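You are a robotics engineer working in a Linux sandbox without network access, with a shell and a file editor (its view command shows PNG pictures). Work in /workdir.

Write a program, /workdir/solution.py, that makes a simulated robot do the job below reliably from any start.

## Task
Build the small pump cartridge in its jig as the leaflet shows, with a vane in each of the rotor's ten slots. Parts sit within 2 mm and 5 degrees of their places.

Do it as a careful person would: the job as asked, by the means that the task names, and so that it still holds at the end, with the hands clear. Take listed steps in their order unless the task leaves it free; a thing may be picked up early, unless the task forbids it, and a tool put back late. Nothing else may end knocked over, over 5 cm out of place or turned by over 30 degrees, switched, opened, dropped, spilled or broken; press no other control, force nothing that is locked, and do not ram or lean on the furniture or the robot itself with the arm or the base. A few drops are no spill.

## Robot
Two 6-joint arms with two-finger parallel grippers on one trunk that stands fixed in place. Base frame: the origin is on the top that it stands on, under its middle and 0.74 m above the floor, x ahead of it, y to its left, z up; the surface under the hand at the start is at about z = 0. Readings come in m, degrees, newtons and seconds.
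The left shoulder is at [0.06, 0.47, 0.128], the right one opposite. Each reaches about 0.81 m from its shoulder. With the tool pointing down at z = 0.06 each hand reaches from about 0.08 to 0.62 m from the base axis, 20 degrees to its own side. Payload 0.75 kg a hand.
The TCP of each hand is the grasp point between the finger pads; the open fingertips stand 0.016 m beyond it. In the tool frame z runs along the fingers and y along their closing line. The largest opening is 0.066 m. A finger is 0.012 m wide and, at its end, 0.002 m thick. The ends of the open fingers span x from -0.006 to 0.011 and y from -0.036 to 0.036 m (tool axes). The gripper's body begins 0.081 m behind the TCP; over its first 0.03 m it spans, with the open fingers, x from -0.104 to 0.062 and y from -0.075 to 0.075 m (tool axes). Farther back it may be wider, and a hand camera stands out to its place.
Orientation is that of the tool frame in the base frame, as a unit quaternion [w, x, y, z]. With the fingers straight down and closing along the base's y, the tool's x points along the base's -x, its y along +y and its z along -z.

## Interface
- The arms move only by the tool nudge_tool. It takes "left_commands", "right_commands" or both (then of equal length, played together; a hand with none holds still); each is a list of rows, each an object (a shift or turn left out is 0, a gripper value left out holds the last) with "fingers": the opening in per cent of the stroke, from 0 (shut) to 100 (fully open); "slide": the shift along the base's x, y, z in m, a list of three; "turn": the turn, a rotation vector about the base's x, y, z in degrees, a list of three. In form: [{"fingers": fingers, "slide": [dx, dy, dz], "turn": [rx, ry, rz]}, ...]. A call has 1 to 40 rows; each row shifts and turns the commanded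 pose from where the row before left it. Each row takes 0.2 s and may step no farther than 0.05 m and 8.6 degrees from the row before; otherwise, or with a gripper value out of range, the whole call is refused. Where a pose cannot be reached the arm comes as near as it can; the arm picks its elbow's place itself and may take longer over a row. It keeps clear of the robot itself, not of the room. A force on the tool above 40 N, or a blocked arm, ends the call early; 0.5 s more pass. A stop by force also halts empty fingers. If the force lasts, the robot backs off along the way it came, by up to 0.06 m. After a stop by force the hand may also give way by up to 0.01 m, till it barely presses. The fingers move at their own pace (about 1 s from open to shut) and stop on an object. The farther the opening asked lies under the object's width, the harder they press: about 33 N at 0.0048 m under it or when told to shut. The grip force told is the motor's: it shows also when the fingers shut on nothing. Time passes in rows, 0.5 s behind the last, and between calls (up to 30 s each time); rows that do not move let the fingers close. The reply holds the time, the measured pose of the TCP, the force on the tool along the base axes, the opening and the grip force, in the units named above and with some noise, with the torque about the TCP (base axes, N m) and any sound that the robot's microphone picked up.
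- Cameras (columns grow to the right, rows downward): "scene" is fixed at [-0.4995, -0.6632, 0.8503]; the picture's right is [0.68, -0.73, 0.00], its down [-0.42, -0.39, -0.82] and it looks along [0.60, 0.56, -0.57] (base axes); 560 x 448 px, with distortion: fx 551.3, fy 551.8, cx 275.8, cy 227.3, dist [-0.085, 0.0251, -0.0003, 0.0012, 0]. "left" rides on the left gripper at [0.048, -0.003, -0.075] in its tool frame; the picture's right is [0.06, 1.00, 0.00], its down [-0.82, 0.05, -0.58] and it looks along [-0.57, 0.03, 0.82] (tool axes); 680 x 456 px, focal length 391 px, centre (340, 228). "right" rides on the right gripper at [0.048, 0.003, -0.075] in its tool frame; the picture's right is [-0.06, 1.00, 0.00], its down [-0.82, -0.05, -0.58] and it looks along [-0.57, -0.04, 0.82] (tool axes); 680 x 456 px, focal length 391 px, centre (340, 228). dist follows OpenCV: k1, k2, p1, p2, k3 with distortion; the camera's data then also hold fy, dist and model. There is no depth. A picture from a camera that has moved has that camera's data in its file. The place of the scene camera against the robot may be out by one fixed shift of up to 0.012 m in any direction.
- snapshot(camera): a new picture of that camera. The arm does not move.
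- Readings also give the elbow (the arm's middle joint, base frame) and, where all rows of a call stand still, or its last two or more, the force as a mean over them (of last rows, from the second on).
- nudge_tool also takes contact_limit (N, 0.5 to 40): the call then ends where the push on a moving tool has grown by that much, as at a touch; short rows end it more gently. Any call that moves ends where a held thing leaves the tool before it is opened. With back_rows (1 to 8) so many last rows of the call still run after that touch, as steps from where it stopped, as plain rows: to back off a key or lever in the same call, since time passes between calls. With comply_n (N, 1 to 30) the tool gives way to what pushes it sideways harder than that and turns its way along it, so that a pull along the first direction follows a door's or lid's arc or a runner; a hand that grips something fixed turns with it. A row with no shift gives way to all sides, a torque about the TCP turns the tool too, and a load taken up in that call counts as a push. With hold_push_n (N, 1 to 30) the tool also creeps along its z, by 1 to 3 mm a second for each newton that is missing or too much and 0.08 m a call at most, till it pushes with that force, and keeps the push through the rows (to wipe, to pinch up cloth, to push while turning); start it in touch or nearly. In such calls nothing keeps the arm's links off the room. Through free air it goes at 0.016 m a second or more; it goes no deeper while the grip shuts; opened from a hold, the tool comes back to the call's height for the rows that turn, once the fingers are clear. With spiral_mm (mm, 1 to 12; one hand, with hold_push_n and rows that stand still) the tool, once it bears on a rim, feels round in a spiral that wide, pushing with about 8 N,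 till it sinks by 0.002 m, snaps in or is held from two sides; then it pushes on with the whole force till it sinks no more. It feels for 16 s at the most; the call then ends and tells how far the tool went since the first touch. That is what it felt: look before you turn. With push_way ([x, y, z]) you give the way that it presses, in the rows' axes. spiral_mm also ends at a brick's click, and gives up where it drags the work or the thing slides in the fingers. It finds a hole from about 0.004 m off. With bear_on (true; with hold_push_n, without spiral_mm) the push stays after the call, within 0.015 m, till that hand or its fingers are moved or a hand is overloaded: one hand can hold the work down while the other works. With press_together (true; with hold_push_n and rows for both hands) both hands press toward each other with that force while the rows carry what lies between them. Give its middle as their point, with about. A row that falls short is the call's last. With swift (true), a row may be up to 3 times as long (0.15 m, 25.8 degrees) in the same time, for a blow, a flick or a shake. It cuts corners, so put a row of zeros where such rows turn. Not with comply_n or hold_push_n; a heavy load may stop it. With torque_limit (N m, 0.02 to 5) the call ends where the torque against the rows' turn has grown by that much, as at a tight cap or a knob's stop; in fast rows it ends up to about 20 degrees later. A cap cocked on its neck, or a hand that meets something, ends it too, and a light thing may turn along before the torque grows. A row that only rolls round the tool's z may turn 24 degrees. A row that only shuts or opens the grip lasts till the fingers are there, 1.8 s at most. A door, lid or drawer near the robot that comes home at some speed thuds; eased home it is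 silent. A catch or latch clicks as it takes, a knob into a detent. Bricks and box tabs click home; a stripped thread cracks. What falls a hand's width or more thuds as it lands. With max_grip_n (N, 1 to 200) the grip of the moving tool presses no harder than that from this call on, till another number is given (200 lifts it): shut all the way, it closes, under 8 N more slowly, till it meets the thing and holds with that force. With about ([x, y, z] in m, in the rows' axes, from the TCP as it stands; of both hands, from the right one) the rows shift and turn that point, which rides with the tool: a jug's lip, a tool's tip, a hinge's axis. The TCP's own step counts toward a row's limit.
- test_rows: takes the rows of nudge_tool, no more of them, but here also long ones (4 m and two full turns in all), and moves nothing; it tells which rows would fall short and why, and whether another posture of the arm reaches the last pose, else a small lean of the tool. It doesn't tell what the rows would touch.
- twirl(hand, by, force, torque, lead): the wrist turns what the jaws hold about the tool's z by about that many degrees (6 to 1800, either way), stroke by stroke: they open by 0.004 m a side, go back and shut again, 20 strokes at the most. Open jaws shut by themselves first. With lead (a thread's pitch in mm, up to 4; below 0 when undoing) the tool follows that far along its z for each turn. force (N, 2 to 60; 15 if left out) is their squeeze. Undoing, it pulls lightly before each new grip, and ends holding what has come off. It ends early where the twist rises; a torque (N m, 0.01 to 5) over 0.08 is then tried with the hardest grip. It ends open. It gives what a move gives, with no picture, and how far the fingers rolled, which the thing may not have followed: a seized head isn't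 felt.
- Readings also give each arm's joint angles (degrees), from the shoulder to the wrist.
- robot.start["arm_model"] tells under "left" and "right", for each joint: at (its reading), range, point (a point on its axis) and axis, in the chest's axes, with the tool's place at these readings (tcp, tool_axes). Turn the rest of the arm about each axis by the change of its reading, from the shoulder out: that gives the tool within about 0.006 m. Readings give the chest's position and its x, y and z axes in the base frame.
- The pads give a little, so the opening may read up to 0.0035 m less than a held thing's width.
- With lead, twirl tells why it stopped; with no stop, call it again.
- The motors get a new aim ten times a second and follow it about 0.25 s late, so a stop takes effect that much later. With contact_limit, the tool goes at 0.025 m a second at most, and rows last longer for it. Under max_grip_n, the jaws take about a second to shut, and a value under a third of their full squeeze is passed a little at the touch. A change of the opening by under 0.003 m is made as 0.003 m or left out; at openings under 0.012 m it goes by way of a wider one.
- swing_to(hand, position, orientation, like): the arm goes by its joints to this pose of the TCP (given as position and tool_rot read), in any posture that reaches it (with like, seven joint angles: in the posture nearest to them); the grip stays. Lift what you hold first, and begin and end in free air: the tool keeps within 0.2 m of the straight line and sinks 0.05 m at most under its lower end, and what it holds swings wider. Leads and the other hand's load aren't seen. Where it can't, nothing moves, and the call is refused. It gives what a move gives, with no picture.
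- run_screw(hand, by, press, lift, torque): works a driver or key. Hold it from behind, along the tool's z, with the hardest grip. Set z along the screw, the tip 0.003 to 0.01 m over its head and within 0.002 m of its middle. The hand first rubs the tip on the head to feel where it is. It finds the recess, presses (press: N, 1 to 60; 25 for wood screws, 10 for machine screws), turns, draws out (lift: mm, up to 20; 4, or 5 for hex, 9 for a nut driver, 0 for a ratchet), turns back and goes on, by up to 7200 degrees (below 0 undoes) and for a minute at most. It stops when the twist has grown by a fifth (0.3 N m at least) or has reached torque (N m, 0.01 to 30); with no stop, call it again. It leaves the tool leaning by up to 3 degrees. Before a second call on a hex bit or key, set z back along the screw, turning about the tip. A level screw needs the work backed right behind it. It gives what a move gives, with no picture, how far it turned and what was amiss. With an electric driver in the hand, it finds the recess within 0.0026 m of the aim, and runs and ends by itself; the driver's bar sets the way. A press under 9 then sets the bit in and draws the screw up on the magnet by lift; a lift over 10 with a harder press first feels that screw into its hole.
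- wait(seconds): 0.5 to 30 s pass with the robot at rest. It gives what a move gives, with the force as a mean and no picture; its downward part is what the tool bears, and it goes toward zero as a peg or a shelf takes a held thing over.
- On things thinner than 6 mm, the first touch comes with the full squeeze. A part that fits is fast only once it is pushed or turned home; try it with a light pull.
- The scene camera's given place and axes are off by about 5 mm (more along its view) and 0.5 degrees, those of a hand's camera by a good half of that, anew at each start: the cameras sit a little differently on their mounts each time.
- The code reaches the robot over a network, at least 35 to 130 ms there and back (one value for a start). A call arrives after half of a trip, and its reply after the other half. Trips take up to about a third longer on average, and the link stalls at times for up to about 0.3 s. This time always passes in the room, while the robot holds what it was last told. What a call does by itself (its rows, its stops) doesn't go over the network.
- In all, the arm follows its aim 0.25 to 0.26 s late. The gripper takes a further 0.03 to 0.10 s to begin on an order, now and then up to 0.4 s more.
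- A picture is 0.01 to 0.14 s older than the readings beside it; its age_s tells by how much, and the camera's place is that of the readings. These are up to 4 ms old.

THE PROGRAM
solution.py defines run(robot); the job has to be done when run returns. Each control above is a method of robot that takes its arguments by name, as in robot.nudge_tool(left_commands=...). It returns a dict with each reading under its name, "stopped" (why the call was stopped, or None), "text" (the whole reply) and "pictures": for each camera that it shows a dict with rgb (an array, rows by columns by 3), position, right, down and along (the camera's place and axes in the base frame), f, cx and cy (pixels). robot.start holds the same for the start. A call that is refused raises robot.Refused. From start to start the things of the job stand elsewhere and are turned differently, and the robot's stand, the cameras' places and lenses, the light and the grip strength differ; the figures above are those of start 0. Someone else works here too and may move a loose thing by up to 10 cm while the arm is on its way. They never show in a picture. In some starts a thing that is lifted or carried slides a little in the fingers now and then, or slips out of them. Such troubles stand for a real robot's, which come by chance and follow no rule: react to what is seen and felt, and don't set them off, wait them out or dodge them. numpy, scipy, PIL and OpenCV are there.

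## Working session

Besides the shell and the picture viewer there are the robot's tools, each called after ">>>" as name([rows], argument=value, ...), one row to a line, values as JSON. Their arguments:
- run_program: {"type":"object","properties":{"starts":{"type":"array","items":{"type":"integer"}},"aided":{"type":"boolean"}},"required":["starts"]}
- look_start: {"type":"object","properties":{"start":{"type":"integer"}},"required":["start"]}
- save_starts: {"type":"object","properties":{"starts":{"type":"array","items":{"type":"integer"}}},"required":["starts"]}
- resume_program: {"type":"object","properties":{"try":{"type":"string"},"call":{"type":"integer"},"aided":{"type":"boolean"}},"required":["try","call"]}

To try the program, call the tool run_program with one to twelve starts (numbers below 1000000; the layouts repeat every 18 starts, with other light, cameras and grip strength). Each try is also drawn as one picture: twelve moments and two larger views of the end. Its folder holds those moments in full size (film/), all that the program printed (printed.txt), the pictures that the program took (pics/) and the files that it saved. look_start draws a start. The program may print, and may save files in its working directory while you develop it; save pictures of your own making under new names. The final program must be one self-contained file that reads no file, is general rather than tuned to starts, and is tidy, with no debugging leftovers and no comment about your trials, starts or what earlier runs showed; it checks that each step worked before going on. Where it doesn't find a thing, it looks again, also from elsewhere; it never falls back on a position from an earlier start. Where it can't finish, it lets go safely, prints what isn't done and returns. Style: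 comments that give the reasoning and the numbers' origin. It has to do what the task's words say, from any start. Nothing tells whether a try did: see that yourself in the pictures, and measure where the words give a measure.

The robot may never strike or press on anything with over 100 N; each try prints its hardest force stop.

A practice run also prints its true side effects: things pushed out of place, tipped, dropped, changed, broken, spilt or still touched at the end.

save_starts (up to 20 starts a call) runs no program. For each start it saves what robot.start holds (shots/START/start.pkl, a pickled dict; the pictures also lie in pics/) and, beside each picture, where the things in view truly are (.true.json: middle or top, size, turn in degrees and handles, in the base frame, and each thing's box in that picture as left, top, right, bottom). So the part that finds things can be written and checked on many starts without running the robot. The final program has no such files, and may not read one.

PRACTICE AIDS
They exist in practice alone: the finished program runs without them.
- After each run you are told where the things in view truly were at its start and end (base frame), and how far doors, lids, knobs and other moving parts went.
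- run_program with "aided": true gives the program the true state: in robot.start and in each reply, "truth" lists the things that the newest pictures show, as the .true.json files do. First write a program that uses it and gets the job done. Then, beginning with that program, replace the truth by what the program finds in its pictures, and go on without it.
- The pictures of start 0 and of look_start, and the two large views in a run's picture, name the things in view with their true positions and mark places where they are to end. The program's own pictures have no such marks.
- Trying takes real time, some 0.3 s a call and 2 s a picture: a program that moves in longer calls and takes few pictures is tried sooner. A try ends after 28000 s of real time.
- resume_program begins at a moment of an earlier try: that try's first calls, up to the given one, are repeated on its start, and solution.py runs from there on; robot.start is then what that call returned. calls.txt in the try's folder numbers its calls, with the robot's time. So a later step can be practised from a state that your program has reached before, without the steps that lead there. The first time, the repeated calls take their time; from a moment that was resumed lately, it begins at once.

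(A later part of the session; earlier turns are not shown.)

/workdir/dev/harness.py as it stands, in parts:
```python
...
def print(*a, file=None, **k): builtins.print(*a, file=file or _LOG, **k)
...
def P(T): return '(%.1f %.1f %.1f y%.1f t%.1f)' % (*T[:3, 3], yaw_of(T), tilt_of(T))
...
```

View /workdir/pics/m1.png

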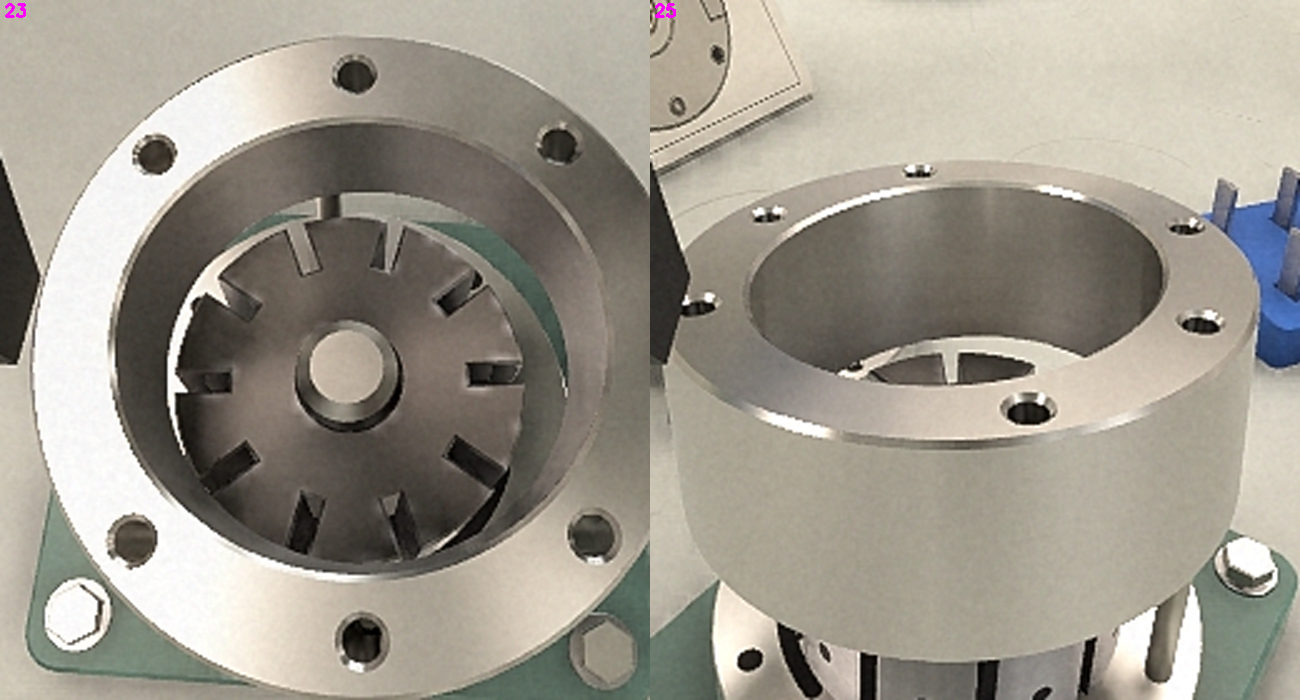

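```bash
cd /workdir/dev && cat > t25.py <<'E'
import glob,re,sys
part=sys.argv[1]
for d in sorted(glob.glob('/workdir/runs/0[23]*_start*')):
    if int(d.split('/')[-1][:3])<int(sys.argv[2]): continue
    try: L=open(d+'/log.txt').read().split('\n')
    except: continue
    on=False;out=[]
    for l in L:
        if l.startswith('PLAN'): on=l.split()[1]==part; 
        if l.startswith('EMPTY') or l.startswith('SQUARE'): on=False
        if not on: continue
        nums=[float(x) for x in re.findall(r'-?\d+\.?\d*(?:e-?\d+)?',l)]
        if l.startswith('PLAN'): out.append('P(l%.0f)'%nums[-1])
        elif l.startswith('  entry'): out.append('|')
        elif l.startswith('  feel'): out.append('%.1f/%.0f'%(-nums[4],nums[-1]))
        elif l.startswith('  sink'): out.append('s%.0f/%.0f'%(nums[0],nums[-1]))
        elif l.startswith('SEATED'): out.append('Z%.0f'%nums[2])
        elif l.startswith('The '): out.append('!'+l[4:30])
    print(d.split('/')[-1].replace('_start',':'),' '.join(out)[:260])
E
python3 t25.py ring 26
```

```text
027:0 
028:0 
029:40 P(l0) | 5.3/-4 s23/-4 s9/-4 s1/-2 Z31 | s13/3 s6/2 s2/3 s0/4 | s11/2 s5/3 s-0/3 | s13/4 s6/3 s-1/3 | s11/4 s4/3 s1/4 s-0/3 | s12/3 s5/3 s1/3 | s13/3 s8/3 s2/2 s-0/3 | s11/3 s4/2 s0/2 | s15/3 s9/3 s3/3 s1/3 s14/-1 s12/22 s11/25 !vanes: it does not go in. !vanes
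029:55 P(l0) !ring: it slipped out of th P(l0) | 7.2/-3 s20/-3 s8/-4 s-1/-4 Z31 | s14/4 s6/3 s1/3 s-0/3 | s11/4 s5/3 s-0/3 | s12/4 s6/4 s-1/3 | s10/3 s4/4 s-1/4 | s11/3 s6/2 s-1/4 | s12/2 s6/3 s-0/2 !vanes: its pocket is empty | s12/3 s5/4 s1/3 | s11/4 s5/3 s-0/4 | s
029:56 P(l0) | 7.2/-4 s21/-4 s7/-5 s1/-3 s-1/-4 Z32 | s10/3 s3/4 s1/3 | s14/3 s7/3 s2/3 s-1/3 | s15/3 s8/3 s1/2 s-1/3 | s12/3 s6/3 s0/3 | s12/4 s6/3 s-1/3 | s10/4 s4/3 s-1/3 | s11/4 s4/4 s-0/4 | s14/3 s8/2 s1/3 s-0/4 | s10/4 s4/3 s-1/4 | s9/4 s3/3 s1/4 s1/3
029:57 P(l0) | 7.1/-3 s21/-3 s7/-3 s-1/-3 Z31 | s10/4 s4/4 s-1/4 | s11/4 s5/4 s-1/3 | s12/3 s6/4 s-0/4 | s12/3 s5/4 s-1/4 | s12/3 s6/4 s1/4 s-1/3 | s12/4 s5/4 s-0/3 | s11/3 s4/3 s0/4 | s12/4 s6/4 s-0/3 | s10/3 s4/5 s-0/4 | s11/3 s3/4 s0/4
029:59 P(l0) | 6.9/-3 s21/-3 s7/-3 s-0/-3 Z31 | s15/4 s12/3 s7/3 s4/3 s1/3 | s5/3 s2/4 s-0/3 | s10/3 s4/3 s0/4 | s8/4 s3/3 s-0/3 | s13/4 s8/3 s2/4 s1/4 | s11/3 s4/4 s0/4 | s10/4 s4/4 s-1/2 | s9/4 s4/4 s0/3 | s16/3 s13/4 s11/4 s8/2 s7/3 s5/3 s4/3 s2/3 | s11/4 s6/4 s-0
029:60 P(l0) | 3.8/2 s24/2 s8/-3 s1/-2 Z30 | s12/3 s4/3 s1/3 | s11/4 s5/3 s0/3 | s10/2 s1/2 | s11/3 s5/3 s0/4 | s12/5 s5/3 s-1/3 | s12/3 s5/2 s-0/2 | s10/4 s2/4 s-0/2 | s12/2 s5/3 s0/3 | s15/3 s9/2 s4/2 s-1/2 | s18/9 | s15/4 s11/4 s8/3 s5/4 s1/3
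029:63 P(l0) | 6.3/-4 s22/-4 s8/-4 s-0/-3 Z31 | s12/3 s9/4 s4/4 s1/4 s-1/4 | s12/3 s6/3 s-0/2 | s12/3 s6/4 s-0/4 | s11/2 s5/3 s-0/4 | s15/3 s9/3 s4/4 s-1/3 | s12/4 s7/4 s1/2 s-0/3 | s10/3 s4/4 s-0/3 | s11/4 s4/3 s-0/3 | s18/5 s18/5 | s14/3 s9/3 s5/4 s3/4 s0/4 | s11/3
029:64 P(l32) | 3.3/1 13.2/-6 s14/-6 s6/-2 s3/1 s3/6 s3/10 Z30 | s12/2 s6/3 s0/4 | s11/3 s5/3 s0/4 | s13/2 s6/3 s-1/3 | s17/14 s17/14 | s12/3 s6/4 s-0/4 | s12/3 s5/3 s-0/3 | s10/3 s5/4 s-1/4 | s11/4 s3/3 s-0/4 | s10/3 s2/1 s2/3 s-0/4 | s11/4 s4/4 s-0/4 | s12/3 s6/4 s
029:65 P(l0) | 6.2/-2 s22/-2 s8/-3 s0/-5 Z32 | s9/4 s2/4 s-0/4 | s12/3 s5/4 s0/4 | s11/4 s5/4 s-0/4 | s13/4 s7/3 s1/4 | s12/4 s5/3 s1/4 | s16/3 s11/4 s5/3 s-0/5 | s12/3 s6/3 s-1/4 | s11/5 s4/4 s-0/3 | s14/3 s7/3 s1/4 | s9/2 s3/4 s1/4
029:67 
029:68 P(l0) | 3.6/-1 s24/-1 s8/-4 s1/-4 Z31 | s12/3 s5/3 s1/4 | s8/4 s1/3 s1/4 | s11/4 s4/4 s-1/3 | s12/3 s5/4 s1/3 | s10/3 s2/3 s-0/3 | s10/3 s3/3 s0/2 | s10/3 s3/4 s0/3 | s13/2 s8/2 s5/3 s4/2 s3/3 s1/3 | s13/4 s7/3 s-0/1 | s12/3 s5/3 s-1/3
029:70 P(l18) !ring: it is no longer wher P(l18) | 6.2/-3 s22/-3 s9/-3 s-1/-4 Z30 | s13/3 s7/4 s1/3 s0/3 | s11/4 s4/3 s0/3 | s10/4 s4/3 s-0/4 | s9/4 s3/4 s-0/4 | s12/4 s6/4 s0/4 | s10/4 s4/3 s1/5 | s11/3 s6/3 s2/3 s-0/2 | s12/3 s7/3 s1/4 s-0/3 | s15/3 s10/3 s6/3 s2/3
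030:40 P(l0) | 5.8/-5 15.4/-5 s12/-5 s6/0 s5/9 s4/13 Z31
030:55 P(l0) | 2.8/8 3.1/9 3.4/10 6.8/-2 s20/-2 s14/14 s14/20 | 4.3/0 8.9/-1 s19/-1 s8/8 s8/17 s7/21 | 4.2/1 5.9/8 6.5/13 s21/13 s-0/-2 Z31
030:57 P(l0) | 5.7/-5 11.5/-2 s17/-2 s3/-3 s0/-2 Z32
030:67 P(l0) | 6.4/-4 s21/-4 s8/-4 s-1/-4 Z31
030:73 P(l0) | 6.2/-4 15.2/-5 s12/-5 s9/11 s9/16 | 5.2/-4 14.3/-5 s13/-5 s12/14 s12/14 | 4.0/-1 11.8/-5 s16/-5 s12/14 s12/17 | 6.0/-4 15.2/-5 s12/-5 s10/13 s10/18 | 7.4/-5 s20/-5 s7/-5 s-0/-3 Z32
030:74 P(l0) | 5.1/-4 11.6/-4 s16/-4 s4/-4 s0/-3 Z31
030:79 P(l0) | 7.8/-4 s20/-4 s6/-4 s0/-3 Z32
030:83 P(l0) | 5.5/-4 13.9/-5 s14/-5 s4/-3 s-0/-3 Z31
031:101 P(l0) | 6.3/-4 s22/-4 s8/-3 s1/-2 Z31
031:55 P(l0) | 2.0/6 7.4/-4 s20/-4 s9/-0 s7/15 s7/20 | 7.6/-4 s20/-4 s7/-4 s0/-4 Z31
031:74 P(l0) | 5.7/-3 12.8/-5 s14/-5 s5/6 s5/17 s3/21 s3/22 Z31
031:79 P(l0) !ring: the fingers shut to  P(l0) | 7.3/-5 s21/-5 s9/-3 s-2/-4 Z32
031:83 P(l0) | 4.3/-1 10.6/-3 s17/-3 s13/18 s11/23 s11/24 | 3.7/0 11.7/-0 s16/-0 s14/21 s13/23 | 3.1/5 4.4/10 4.8/9 6.8/6 s20/6 s16/24 s14/26 s12/29 s12/28 | 3.8/-4 11.0/-5 s16/-5 s7/1 s6/18 s6/22 | 6.9/-4 s21/-4 s8/-3 s-0/-2 Z30
031:88 P(l18) | 2.8/-1 13.1/-6 s14/-6 s10/7 s10/11 | 5.3/-4 14.0/-4 s13/-4 s10/11 s10/16 | 2.8/-1 11.7/-5 s15/-5 s13/10 s13/15 | 6.6/-4 s21/-4 s8/-4 s3/3 s3/11 s3/15 s2/16 s2/18 Z31
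031:92 P(l0) | 5.9/-4 13.0/-4 s14/-4 s3/-0 s3/8 s3/16 s2/20 s1/21 s0/20 Z32
031:97 P(l0) | 7.5/-5 s21/-5 s7/-3 s1/-3 Z31
032:100 P(l48) !ring: it is no longer wher P(l48) !ring: it is no longer wher P(l48) !ring: it is no longer wher P(l48) !ring: it is no longer wher P(l48) s25/-12 s20/-6 s16/-6 s13/-6 s13/-5 s94/-5 s82/-4 s73/-5 s64/-3 s59/-2 s56/-1 s54/3 s53/5 !ring: the left arm doe
032:102 P(l25) | 8.6/-5 s19/-5 s7/-4 s-0/-2 Z31
032:103 P(l0) | 5.8/-5 17.8/-5 s10/-5 s6/-2 s4/10 s4/15 Z31
032:110 P(l0) | 5.5/-4 12.6/-4 s15/-4 s4/-0 s4/13 s3/16 s2/18 s-0/17 Z32
032:115 P(l0) !ring: it slipped out of th P(l0) | 8.9/-4 s19/-4 s7/-4 s-0/-2 Z31
032:119 P(l0) | 6.0/-4 12.4/-4 s15/-4 s2/-2 s1/-1 Z30
032:83 P(l0) !ring: it slipped out of th P(l0) | 3.5/3 6.9/10 s20/10 s10/12 s8/24 s8/27 s7/26 | 6.9/-4 s21/-4 s8/-3 s2/3 s2/7 s-0/10 Z31
032:91 P(l0) | 4.2/2 9.1/-2 s19/-2 s4/-3 s1/-3 Z31
032:95 
032:99 P(l0) | 7.9/-4 s20/-4 s8/-4 s-0/-4 Z31
033:95 
035:100 
036:100 
037:100 
038:100 
039:100 P(l40) s18/-1 s8/3 s6/16 s6/21 P(l18) s18/-4 s5/-0 s4/8 s4/15 s4/21 s4/22 P(l32) | 2.2/-0 8.7/-3 s16/-3 s10/6 s8/10 s7/11 | 2.2/2 9.1/-5 s15/-5 s10/6 s9/10 s9/11 | 2.0/1 8.5/-4 s16/-4 s11/8 s11/11 | 6.0/-4 11.4/-1 s14/-1 s6/5 s-3/5 Z31
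039:102 P(l25) | 4.9/-2 6.6/6 s18/6 s14/18 s12/22 s11/21 s11/23 !ring: it slipped out of th P(l0) !ring: it slipped out of th Z70 s45/0 s37/9 s35/19 s34/22 Z69 s46/2 s40/6 s38/11 s37/15 Z70 P(l0) !ring: it slipped out of th P(l0) !ring: it slipped out of th P(l0) !rin
039:110 P(l0) | 6.6/-4 s18/-4 s6/-3 s-0/-4 Z31
039:115 P(l0) | 6.3/-4 s19/-4 s4/-4 s1/-4 s0/-4 Z32
039:95 P(l0) | 5.8/-5 11.3/-4 s13/-4 s0/-4 Z33
039:99 P(l0) | 5.2/-4 15.1/-6 s10/-6 s0/-3 Z31
```

```bash
cd /workdir/dev && python3 t25.py rotor 30 | cut -c1-170; python3 t25.py cover 30 | cut -c1-200; sed -n 95,210p ../src/c_vision.py
```

```text
030:40 P(l10) !rotor: it is no longer whe P(l10) | 6.6/-3 s35/-3 s22/-2 s9/-3 s2/-1 s2/5 s2/7 s2/10 s2/14 Z31
030:55 P(l18) | 4.9/-2 13.4/-4 s29/-4 s23/4 s20/9 s18/9 s13/6 s6/7 s3/9 s1/12 Z32
030:57 P(l0) | 5.6/-1 11.0/-2 s31/-2 s16/-1 s2/-2 s2/7 s2/11 s2/12 s1/20 s1/19 Z32
030:67 P(l40) | 6.7/-2 s35/-2 s22/-2 s9/-2 s1/2 s1/4 s1/5 s1/6 s1/6 Z32
030:73 P(l18) | 8.0/-3 s34/-3 s21/-2 s9/-2 s1/2 s1/4 s1/5 s1/6 s1/8 Z32
030:74 P(l32) !rotor: it is no longer whe !rotor: no arm reaches both P(l10) | 6.8/-3 s35/-3 s21/-2 s9/-1 s1/7 s1/8 s1/10 s1/14 s1/17 Z32
030:79 P(l10) | 7.3/-1 s35/-1 s22/-3 s8/-1 s2/5 s2/8 s2/9 s1/17 s1/18 Z32
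030:83 P(l0) | 6.3/-2 s36/-2 s22/-1 s10/-1 s2/6 s2/9 s1/12 Z31
031:101 P(l0) | 7.0/-3 s35/-3 s22/-2 s8/-2 s2/9 s1/10 s1/14 s1/15 s1/16 Z32
031:55 P(l18) | 5.9/-2 15.3/-3 s27/-3 s17/-1 s9/2 s2/7 s2/10 s1/10 s1/12 s0/14 Z32
031:74 P(l32) | -0.2/9 -0.3/11 -0.3/12 -0.3/11 -0.4/10 -0.3/8 2.8/1 4.5/4 7.0/2 s35/2 s29/19 s24/20 s11/10 s4/12 s-1/10 Z32
031:79 P(l10) | 6.9/-1 s35/-1 s21/-2 s8/-1 s2/5 s2/9 s2/9 s1/17 s1/18 Z32
031:83 P(l0) | 5.9/-2 11.4/-2 s31/-2 s18/-0 s3/-2 s2/2 s1/8 s1/13 s1/16 s1/18 Z32
031:88 P(l25) !rotor: it is no longer whe P(l25) !rotor: it is no longer whe P(l25) | 6.1/-2 13.8/-2 s28/-2 s16/-4 s4/-2 s2/3 s2/6 s2/7 s2/11 s2/14 Z32
031:92 P(l32) | 6.8/-2 s35/-2 s21/-3 s7/-2 s2/4 s2/9 s2/12 s2/14 s2/16 Z33
031:97 P(l10) | 7.6/-2 s34/-2 s21/-2 s7/-2 s2/9 s2/10 s2/14 s2/17 s1/18 Z32
032:100 P(l0) | 3.1/5 11.7/4 s30/4 s21/2 s10/1 s1/7 s1/8 s1/10 Z32
032:102 P(l0) | 6.8/-2 s35/-2 s21/-2 s8/-2 s2/11 s2/12 s1/17 s1/19 s1/21 Z33
032:103 P(l40) | 5.3/-1 10.5/-3 s32/-3 s19/-1 s7/-2 s2/2 s2/4 s2/6 s2/8 s1/10 Z32
032:110 P(l32) !rotor: it is no longer whe P(l25) | 5.5/-3 12.8/-3 s29/-3 s18/-2 s9/0 s2/6 s1/9 s1/10 Z31
032:115 P(l10) | 6.2/-2 16.3/-4 s26/-4 s16/-3 s7/-1 s2/9 s2/13 s1/14 s1/15 Z33
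032:119 P(l0) | 7.1/-2 s35/-2 s22/1 s10/-1 s1/8 s1/11 s1/16 Z32
032:83 P(l0) | 6.1/-2 13.1/-2 s29/-2 s16/-2 s2/2 s2/4 s2/10 s1/10 s1/11 Z32
032:91 P(l18) | 8.0/-2 s34/-2 s22/-1 s10/-1 s2/3 s2/5 s2/8 s1/10 s1/11 Z32
032:95 P(l32) !rotor: it is no longer whe !rotor: no arm reaches both !rotor: no arm reaches both !rotor: no arm reaches both !rotor: no arm reaches both !rotor: no arm r
032:99 P(l0) | 5.8/-2 12.9/-3 s29/-3 s14/-2 s2/3 s1/8 s1/9 s1/13 s1/14 Z32
033:95 
035:100 
036:100 
037:100 
038:100 
039:100 P(l0) | 5.3/-2 11.3/-1 s31/-1 s17/-2 s3/-1 s1/4 Z33
039:102 P(l0) | 5.4/-2 12.1/-2 s30/-2 s16/1 s2/1 s2/10 s2/14 s1/17 s1/20 Z33
039:110 P(l32) | 3.8/-2 10.7/-4 s31/-4 s18/-0 s6/-1 s2/8 s2/12 s2/14 s2/17 s2/19 Z32
039:115 P(l10) !rotor: the fingers shut to P(l-10) | 7.7/-2 s34/-2 s21/-2 s7/-2 s2/10 s2/11 s2/12 s1/16 s1/17 Z31
039:95 P(l32) | 8.1/-4 s34/-4 s20/-3 s6/-3 s2/2 s2/6 s1/12 s1/12 s1/14 Z32
039:99 P(l0) | 5.4/-2 10.2/-2 s32/-2 s17/-2 s3/-2 s2/4 s1/7 Z32
030:40 P(l18) | 2.3/6 8.4/1 s4/1 s4/7 s3/13 s2/16 s2/17 s2/18 s2/20 Z66
030:55 P(l10) | 4.0/1 5.6/10 5.8/12 5.8/13 5.8/12 5.8/11 8.1/8 s4/8 s3/10 s1/10 s1/10 Z66
030:57 P(l0) | 7.0/-2 s5/-2 s3/12 s3/17 s3/22 s2/23 s1/24 Z67
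030:67 P(l18) | 4.6/2 5.1/8 5.4/10 5.5/9 5.5/13 5.5/14 5.6/14 5.7/7 5.8/8 5.9/10 5.9/9 5.9/11 6.0/9 6.2/10 6.6/10 s5/10 s5/18 s4/23 s-0/24 !cover: stopped in row 1 (l P(l0) | 7.4/-2 s5/-2 s2/1 s2/8 s2
030:73 P(l0) | 5.7/-3 9.6/5 s2/5 s2/10 s2/12 s2/14 s2/17 s1/16 s-0/16 Z66
030:74 P(l0) | 8.1/-2 s4/-2 s3/9 s3/13 s3/17 s2/19 s1/22 s1/21 Z66
030:79 
030:83 
031:101 P(l10) | 2.3/6 3.6/13 3.7/11 3.9/11 3.9/11 4.0/11 8.1/2 s4/2 s3/10 s3/13 s2/17 s2/20 s2/22 s-0/22 Z66
031:55 P(l10) | 4.0/2 5.3/10 5.4/12 5.4/11 5.5/13 5.8/11 6.0/12 8.2/4 s4/4 s2/9 s2/10 s1/15 s1/16 s1/17 s1/18 s1/20 Z66
031:74 P(l0) | 0.0/12 0.2/12 0.2/12 4.0/-1 7.8/-1 s4/-1 s3/8 s2/14 s2/16 s2/18 s0/18 Z67
031:79 P(l10) | 7.0/-1 s5/-1 s3/6 s2/13 s2/16 s2/18 s1/22 s1/22 s1/24 Z66
031:83 P(l10) | 7.2/-2 s5/-2 s3/4 s2/14 s2/16 s2/19 s2/20 s1/22 s1/20 Z66
031:88 P(l18) | 2.4/2 3.9/9 4.2/10 4.4/10 4.4/12 7.4/1 s5/1 s3/11 s3/15 s3/17 s3/19 s3/21 Z67
031:92 P(l0) | 2.8/-0 8.2/8 s4/8 s4/14 s3/17 s2/15 s1/17 s0/20 Z67
031:97 P(l10) | 2.7/8 10.5/5 s1/5 s1/7 s1/11 s1/10 s1/13 s1/15 s1/17 s1/18 Z66
032:100 P(l25) !cover: it is no longer whe P(l25) !cover: it is no longer whe P(l25) !cover: it is no longer whe P(l25) !cover: it is no longer whe P(l25) !cover: it is no longer whe P(l25) !cover: it
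032:102 P(l18) | 5.8/-1 9.6/10 s2/10 s2/14 s2/16 s2/19 s2/21 s1/23 s0/21 Z66
032:103 P(l18) | 7.0/-3 s5/-3 s3/7 s3/10 s3/13 s2/16 s2/18 s2/20 Z66
032:110 
032:115 P(l18) | 6.2/-2 10.3/7 s2/7 s2/8 s2/10 s2/11 s2/13 s2/17 s1/18 Z65
032:119 P(l18) | 6.7/-2 s5/-2 s3/10 s3/15 s3/18 s3/23 s3/24 Z67
032:83 P(l18) | 0.1/13 0.4/13 0.4/14 0.4/13 0.5/14 0.8/14 0.7/13 0.7/12 0.7/9 0.7/8 0.8/9 0.7/8 0.7/9 0.8/12 0.9/12 0.9/11 0.8/15 0.7/16 0.7/15 0.4/13 0.3/12 | 7.9/-2 s4/-2 s4/7 s4/15 s4/18 s3/22 Z67
032:91 P(l10) | 6.4/-2 s6/-2 s4/9 s4/15 s4/18 s4/18 Z68
032:95 
032:99 P(l18) | 3.1/4 10.0/8 s2/8 s2/11 s2/11 s2/12 s2/17 s2/20 s2/21 s2/24 Z66
033:95 
035:100 
036:100 
037:100 
038:100 
039:100 P(l25) | -0.7/10 -0.7/10 -0.8/9 -0.9/9 -1.2/8 -1.2/7 -1.2/8 -1.2/6 -0.8/6 -0.8/5 0.4/2 0.7/3 0.7/4 0.8/5 1.0/7 1.1/6 1.1/7 1.1/7 1.1/8 0.9/8 0.9/8 | -0.6/9 -0.4/9 -0.5/11 -0.6/8 -0.6/8 -0.5/7 
039:102 
039:110 P(l0) | 6.7/-3 s5/-3 s4/8 s3/13 s2/14 s0/14 Z67
039:115 P(l-10) | 4.6/-2 8.1/2 s4/2 s3/13 s3/17 s1/18 s1/20 Z66
039:95 P(l0) | 6.8/-1 s5/-1 s3/8 s3/13 s3/16 s3/20 s2/21 s2/22 Z66
039:99 P(l18) | 0.1/8 1.1/8 1.1/9 1.1/7 1.0/6 1.3/6 1.6/5 5.7/-2 6.2/1 6.3/2 6.6/2 s5/2 s4/6 s2/12 s2/17 s2/20 s1/19 Z66

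    def nearest_edges(self, pixels, normals, dark, reach):
        """Offset and contrast of the best edge within reach pixels across each sample."""
        across = np.arange(-reach - 1, reach + 1.01, 0.5)
        spots = pixels[:, None] + across[:, None] * normals[:, None]
        colours = self.colours(spots)
        slope = colours[:, 2:] - colours[:, :-2]
        contrast = np.linalg.norm(slope, axis=2) * (slope.sum(2) * dark[:, None] <= 0)
        before, here, after = contrast[:, :-2], contrast[:, 1:-1], contrast[:, 2:]
        across = across[2:-2]
        peaks = (here >= before) & (here >= after) & self.shows(spots[:, 2:-2], 1)
        merit = np.sqrt(here) * peaks * np.exp(-0.5 * (across / (0.8 * reach)) ** 2)
        best = np.arange(len(pixels)), merit.argmax(1)
        bend = np.minimum(before[best] - 2 * here[best] + after[best], -1e-6)
        offset = across[best[1]] + 0.5 * np.clip(0.5 * (before[best] - after[best]) / bend, -0.5, 0.5)
        return offset, here[best] * (merit[best] > 0)

    def agreement(self, pixels, normals, dark):
        """The share of samples that lie on an edge of their own direction, less those across one."""
        offset, contrast = self.nearest_edges(pixels, normals, dark, 2.5)
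        spots = pixels + offset[:, None] * normals
        along = normals[:, ::-1] * [1, -1]
        sides = self.colours(spots[:, None] + 0.5 * np.stack([along, -along], 1))
        lengthwise = ((sides[:, 0] - sides[:, 1]) ** 2).sum(1)
        straight = (contrast ** 2 - lengthwise) / (contrast ** 2 + lengthwise + 25)
        return float(np.mean(straight * np.exp(-0.5 * offset ** 2)))

    def fit(self, shape, guess, slack, others=(), reaches=(6, 4, 3, 2, 2), start=None):
        """Pulls a thing's outline onto the picture's edges. slack holds how far the pose may
        lie from the guess: along and about the guess's own x, y and z."""
        T = guess if start is None else start
        stiffness = 1.0 / np.square(slack)
        for reach in reaches:
            points, pixels, normals, dark = self.outline(shape, T, others)
            if len(points) < 12:
                return Sighting(T, 0.0, 0)
            offset, contrast = self.nearest_edges(pixels, normals, dark, reach)
            found = pixels + offset[:, None] * normals
            trust = np.clip((contrast - 4) / 20, 0, 1)

            def misses(twist):
                return ((self.project(apply(guess @ nudged(np.eye(4), twist), points)) - found) * normals).sum(1)
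            twist = twist_to(np.eye(4), inv(guess) @ T)
            miss = misses(twist)
            slopes = np.column_stack([(misses(twist + step) - miss) / 0.01 for step in 0.01 * np.eye(6)])
            change = np.zeros(6)
            for scale in (reach / 2, reach / 4, reach / 5):
                weighted = slopes.T * (trust / (1 + ((miss + slopes @ change) / scale) ** 2))
                change = -np.linalg.solve(weighted @ slopes + np.diag(stiffness), weighted @ miss + stiffness * twist)
            T = guess @ nudged(np.eye(4), twist + change)
        points, pixels, normals, dark = self.outline(shape, T, others)
        if len(points) < 12:
            return Sighting(T, 0.0, 0)
        return Sighting(T, self.agreement(pixels, normals, dark), len(points))

    def edge_directions(self, frame, z, grid):
        """The picture as seen from straight above on one plane, reduced to the direction of
        its edges: a complex number of twice that angle, so that either polarity counts."""
        x, y = np.meshgrid(grid, grid)
        pixels = self.project(apply(frame, np.dstack([x, y, np.full(x.shape, z)])))
        distance = norm(apply(frame, UP * z) - self.camera[:3, 3])
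        blurred = cv2.GaussianBlur(self.rgb, (0, 0), max(0.6, 0.45 * (grid[1] - grid[0]) * self.focal / distance))
        plan = self.colours(pixels, blurred)
        slope = (cv2.Sobel(plan, -1, 1, 0) + 1j * cv2.Sobel(plan, -1, 0, 1)) / 8
        shown = cv2.erode(self.shows(pixels).astype(np.uint8), np.ones((3, 3), np.uint8))
        return (slope ** 2).sum(2) / ((abs(slope) ** 2).sum(2) + 40) * shown

    def search(self, shape, frame, radius, yaws, count=1, cell=1.2):
        """The likeliest poses, each with its merit, of a thing that stands on the frame's plane
        within radius of its origin, by correlating edge directions."""
        half = int((radius + np.hypot(*shape.edges[:, :2].T).max()) / cell) + 2
        size = cv2.getOptimalDFTSize(2 * half)
        grid = (np.arange(size) - half) * cell
        spectra = [np.fft.fft2(self.edge_directions(frame, z, grid)) for z in shape.faces]
        scores = []
        for yaw in yaws:
            total = 0
            for z, spectrum in zip(shape.faces, spectra):
                edges = moved(shape.edges[shape.edges[:, 2] == z], level((0, 0, 0), yaw))
                kernel = np.zeros((size, size), np.complex64)
                column, row = np.round(edges[:, :2].T / cell).astype(int)
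                np.add.at(kernel, (row, column), -(edges[:, 3] + 1j * edges[:, 4]) ** 2)
                total = total + spectrum * np.fft.fft2(kernel).conj()
            scores.append(np.fft.ifft2(total).real)
        best, best_yaw = np.max(scores, 0), np.argmax(scores, 0)
        best[np.hypot(*np.meshgrid(grid, grid)) > radius] = 0
        poses = []
        for _ in range(count):
            row, column = np.unravel_index(best.argmax(), best.shape)
            poses.append((best[row, column], frame @ level((grid[column], grid[row], 0), yaws[best_yaw[row, column]])))
            best[np.hypot(*np.meshgrid(grid - grid[column], grid - grid[row])) < 12] = 0
        return poses

    def find(self, shape, frame, radius, slack, yaw_range=180, others=(), count=1, cell=1.2):
        """Search, then fit; the best sighting."""
        reach = min(yaw_range, shape.period / 2)
        yaws = np.linspace(-reach, reach, 2 * int(reach / 3.5) + 1)
        return best_of(shape, [self.fit(shape, guess, slack, others)
                               for _, guess in self.search(shape, frame, radius, yaws, count, cell)])

    def find_askew(self, shape, centre, radius, heights, others):
        """Finds a round part that may lie on something or lean on it. Its circles alone
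        pick the likely heights and tilts; only for those is its turn searched."""
        circles = shape._replace(edges=repeated([shape.edges], np.arange(12) * shape.period / 12))
        tilts = [polar(tilt, 360 * i / count) for tilt, count in ((0, 1), (9, 6), (18, 10), (28, 14), (40, 16))
                 for i in range(count)]
        guesses = [guess for height in heights for tilt in tilts
                   for guess in self.search(circles, pose((*centre[:2], height), rot(tilt)), radius, [0], 2, 2.0)]
        picked = []
        for _, guess in sorted(guesses, key=lambda pair: -pair[0]):
            # Seen edge-on, the top would pass for any straight line.
            facing = unit(self.camera[:3, 3] - apply(guess, UP * shape.faces[-1])) @ guess[:3, 2]
            if len(picked) < 20 and facing > 0.35 and has_room(shape, guess, others):
                picked += [guess] * (sum(norm((guess - T)[:3, 3]) < 20 for T in picked) < 5)
        sightings = [self.find(shape, T, 4, [10, 10, 15, 10, 10, 10], others=others) for T in picked]
        return best_of(shape, [s for s in sightings if has_room(shape, s.pose, others)])
```

```bash
cd /workdir && awk '/^PLAN cover/{on=1} on' runs/039_start100/log.txt | grep -v feel | cut -c1-150; awk '/^PLAN cover/{on=1} on' runs/039_start100/log.txt | grep feel | sed -n '1,24p' | cut -c1-100
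```

```text
PLAN cover 25.687056578101654 left 180 None lean 25.000000000000004
 v84 find cover (335.3 108.5 0.8 y-66.2 t0.9) sc 0.52 n240
at grasp [-0.6   0.03 -1.77  0.13 -0.01 -0.42]
 v86 fit cover (156.2 27.5 113.8 y176.8 t5.2) sc 0.40 n168
 v86 fit cover (156.3 27.9 113.1 y176.6 t5.0) sc 0.45 n171
 v86 fit cover (156.2 27.5 113.8 y176.8 t5.2) sc 0.41 n169
 v86 fit cover (156.5 28.5 112.6 y176.5 t5.5) sc 0.41 n169
 v86 fit cover (155.8 26.2 113.1 y177.4 t4.9) sc 0.43 n179
 v86 fit cover (156.4 28.2 112.8 y176.4 t5.2) sc 0.44 n169
 v86 fit cover (156.4 28.4 112.6 y176.5 t5.4) sc 0.42 n169
 v86 fit cover (155.8 26.2 113.1 y177.2 t5.3) sc 0.38 n179
 v86 fit cover (156.8 30.0 109.9 y177.0 t9.8) sc 0.26 n170
 v86 fit cover (155.8 26.1 113.3 y177.3 t6.0) sc 0.37 n178
 v86 fit cover (155.8 27.7 104.9 y-179.4 t5.1) sc 0.06 n180
 v86 fit cover (157.6 33.3 103.6 y-172.9 t13.3) sc 0.08 n183
 v86 fit cover (156.9 24.4 107.8 y175.8 t8.2) sc 0.12 n188
 v86 fit cover (159.3 36.7 105.0 y-178.6 t22.6) sc 0.11 n195
 v86 fit cover (156.6 21.7 110.7 y174.4 t15.2) sc 0.19 n191
held [ 0.2  -1.06  0.37 -0.73 -0.19 -0.49]
 v86 fit jig (204.3 -58.6 0.5 y-1.4 t0.1) sc 0.51 n134
 v86 find jig (204.3 -58.6 0.5 y-1.3 t0.0) sc 0.52 n134
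 v87 fit cover (204.7 -59.4 85.9 y177.8 t0.5) sc 0.43 n170
 v87 fit cover (204.7 -59.3 86.0 y177.9 t0.5) sc 0.43 n170
 v87 fit cover (204.7 -60.0 85.6 y178.0 t0.8) sc 0.44 n172
 v87 fit cover (205.7 -58.1 83.7 y178.2 t7.0) sc 0.36 n174
 v87 fit cover (204.3 -61.9 86.7 y178.8 t5.8) sc 0.31 n179
 v87 fit cover (204.9 -60.5 84.5 y178.9 t1.3) sc 0.36 n176
 v87 fit cover (205.1 -59.4 82.9 y178.3 t5.4) sc 0.30 n173
 v87 fit cover (204.6 -60.2 85.4 y178.0 t0.9) sc 0.42 n173
 v87 fit cover (205.1 -58.2 80.8 y179.3 t9.0) sc 0.24 n177
 v87 fit cover (204.3 -61.5 86.3 y178.5 t5.0) sc 0.32 n177
 v87 fit cover (205.4 -60.6 77.2 y180.0 t1.3) sc 0.11 n188
 v87 fit cover (205.6 -55.6 77.5 y178.9 t6.4) sc 0.11 n182
 v87 fit cover (204.1 -62.9 79.1 y178.5 t9.4) sc 0.15 n190
 v87 fit cover (207.1 -52.3 74.9 y177.7 t20.6) sc 0.11 n197
 v87 fit cover (204.8 -63.1 80.0 y177.1 t8.9) sc 0.14 n187
held [ 0.29  0.41  0.05  0.73 -0.65 -0.71]
  entry [-0.08 -0.13  3.88  0.07 -0.09 -0.17]
 v88 fit cover (168.9 2.4 106.0 y176.0 t2.0) sc 0.45 n174
 v88 fit cover (169.1 3.0 105.1 y175.7 t1.0) sc 0.43 n171
 v88 fit cover (168.8 2.3 106.0 y176.0 t2.4) sc 0.45 n175
 v88 fit cover (170.5 6.1 104.5 y173.9 t9.9) sc 0.23 n170
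 v88 fit cover (168.4 0.7 106.1 y176.4 t5.3) sc 0.37 n176
 v88 fit cover (169.1 2.9 105.1 y175.7 t0.9) sc 0.42 n171
 v88 fit cover (169.3 3.5 104.2 y175.4 t3.8) sc 0.37 n174
 v88 fit cover (168.8 2.3 106.0 y176.0 t2.3) sc 0.45 n174
 v88 fit cover (169.4 4.3 102.6 y175.8 t6.4) sc 0.27 n167
 v88 fit cover (168.7 2.2 106.1 y175.9 t2.8) sc 0.44 n175
 v88 fit cover (168.8 5.0 100.0 y175.4 t4.7) sc 0.09 n182
 v88 fit cover (168.9 4.6 99.2 y-175.1 t2.4) sc 0.12 n175
 v88 fit cover (168.0 1.6 101.0 y176.9 t9.0) sc 0.15 n193
 v88 fit cover (172.2 10.6 95.9 y179.7 t24.9) sc 0.12 n218
 v88 fit cover (169.8 -1.3 100.9 y175.5 t13.3) sc 0.17 n194
held [-0.04  0.11 -0.17  1.81 -0.32 -1.  ]
 v88 fit jig (204.5 -57.8 0.5 y-2.0 t0.0) sc 0.51 n118
 v88 find jig (204.5 -57.9 0.4 y-2.0 t0.0) sc 0.51 n118
 v89 fit cover (204.4 -59.0 87.7 y176.9 t0.7) sc 0.44 n173
 v89 fit cover (204.5 -59.1 87.6 y177.8 t0.0) sc 0.50 n173
 v89 fit cover (204.2 -59.3 87.4 y176.9 t0.3) sc 0.44 n174
 v89 fit cover (204.7 -58.3 87.0 y177.3 t2.9) sc 0.43 n170
 v89 fit cover (204.0 -60.9 88.1 y178.1 t3.7) sc 0.33 n177
 v89 fit cover (204.5 -59.1 87.6 y177.7 t0.1) sc 0.50 n175
 v89 fit cover (204.2 -58.3 85.1 y176.8 t5.3) sc 0.29 n177
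 v89 fit cover (204.5 -59.1 87.6 y177.7 t0.1) sc 0.50 n175
 v89 fit cover (204.6 -57.2 83.3 y177.4 t9.2) sc 0.22 n174
 v89 fit cover (204.0 -60.8 87.9 y178.2 t3.7) sc 0.36 n175
 v89 fit cover (205.2 -59.2 80.8 y-177.6 t1.3) sc 0.08 n179
 v89 fit cover (205.2 -55.8 81.3 y179.2 t5.2) sc 0.05 n182
 v89 fit cover (205.7 -62.5 82.7 y175.9 t11.1) sc 0.16 n191
 v89 fit cover (206.4 -50.5 76.3 y178.3 t24.6) sc 0.12 n207
 v89 fit cover (205.7 -62.8 82.5 y175.4 t10.7) sc 0.17 n191
held [ 0.    0.01 -0.17 -0.12 -0.05  0.03]
  entry [-0.53 -0.2   4.11  0.06  0.09 -0.24]
  sink 4.1 4.1 (203.5 -54.6 98.5) [-3.9  6.7  1.5]
  sink 3.4 0.0 (203.6 -54.6 97.8) [-2.   5.1  7.3]
  sink 3.3 -3.4 (203.8 -54.8 97.7) [-1.6  5.7 10.4]
  sink 3.3 -6.7 (203.9 -54.9 97.7) [-2.8  7.5 15.4]
  sink 3.3 -10.0 (203.8 -54.9 97.7) [-1.4  6.9 18.8]
 v90 find cover (203.8 -55.4 67.2 y-2.5 t0.4) sc 0.63 n318
 v90 find cover (203.9 -55.2 67.5 y-2.5 t0.2) sc 0.64 n318
SEATED cover (0.4 0.2 67.1 y-0.4 t0.2) 0.6386343550437541
 v90 fit jig (204.3 -55.4 1.5 y-2.4 t0.4) sc 0.63 n419
STATE covered time 1166.0
 v91 fit jig (204.3 -55.2 2.1 y-2.4 t0.3) sc 0.56 n442
 v91 find foot (204.4 -56.6 2.2 y-1.0 t0.3) sc 0.78 n80
SQUARE 1.4
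The pump cartridge is built.
DONE time 1175.1 115.95956573
  feel [0. 0.] [-0.51  1.73  0.67  0.82 -0.6   1.15] [ 1.4  0.8 10.2]
  feel [0. 0.] [-1.06  4.04  0.72  2.52 -0.32  1.48] [ 1.9 -2.7  9.9]
  feel [0. 0.] [-0.99  3.9   0.83  3.39 -0.09  1.66] [ 1.8 -4.6  9.2]
  feel [1.5 0. ] [-1.05  3.83  0.87  4.03  0.08  1.82] [ 2.4 -6.   9.1]
  feel [1.5 0. ] [-1.01  3.86  1.25  4.26  0.14  1.84] [ 3.  -8.2  7.7]
  feel [1.5 0. ] [-0.96  3.44  1.22  4.34  0.18  2.04] [  4.6 -11.7   6.7]
  feel [0.75 1.3 ] [-0.9   3.19  1.19  4.6   0.22  2.14] [  4.7 -12.3   7.6]
  feel [0.75 1.3 ] [-0.79  2.45  1.17  4.78  0.36  2.2 ] [ 3.2 -9.5  6.4]
  feel [0.75 1.3 ] [-0.6   0.49  0.76  4.83  0.21  2.51] [  4.3 -10.    6.4]
  feel [-0.75  1.3 ] [-0.62  0.25  0.75  4.73  0.28  2.61] [-0.1  0.4  4.7]
  feel [-0.75  1.3 ] [ 0.22 -2.52 -0.43  3.51 -0.26  2.52] [-2.1  9.   2.3]
  feel [-0.75  1.3 ] [ 0.05 -2.57 -0.69  2.98 -0.38  2.46] [-1.6  9.9  3.2]
  feel [-1.5  0. ] [ 0.03 -2.6  -0.69  2.89 -0.31  2.56] [-1.5 10.1  4.1]
  feel [-1.5  0. ] [-0.01 -2.56 -0.83  2.64 -0.53  2.49] [-3.2 14.4  5.1]
  feel [-1.5  0. ] [ 0.07 -2.5  -1.03  2.22 -0.72  2.32] [-4.8 18.2  6.6]
  feel [-0.75 -1.3 ] [ 0.12 -2.37 -1.06  1.95 -0.92  2.18] [-4.6 15.9  5.7]
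  feel [-0.75 -1.3 ] [ 0.03 -1.97 -1.1   1.63 -1.05  2.12] [-5.7 17.5  6.6]
  feel [-0.75 -1.3 ] [-0.03 -1.86 -1.14  1.51 -1.26  1.98] [-6.1 20.2  7.3]
  feel [ 0.75 -1.3 ] [-0.03 -1.76 -1.14  1.51 -1.26  1.98] [-5.3 16.9  8.1]
  feel [ 0.75 -1.3 ] [-0.36 -1.65 -0.88  1.24 -1.2   2.23] [-4.9 21.1  7.8]
  feel [ 0.75 -1.3 ] [-0.26 -1.56 -0.89  1.23 -1.24  2.39] [-3.7 16.5  8.1]
  feel [0. 0.] [ 1.27  3.9   0.57  1.25 -0.46  0.33] [ 2.3 -4.9  9.4]
  feel [0. 0.] [ 1.2   4.82  0.39  2.33 -0.54  0.79] [ 1.9 -5.7  8.9]
  feel [0. 0.] [ 0.91  4.88  0.54  3.34 -0.2   1.26] [ 1.7 -6.3 10.7]
```

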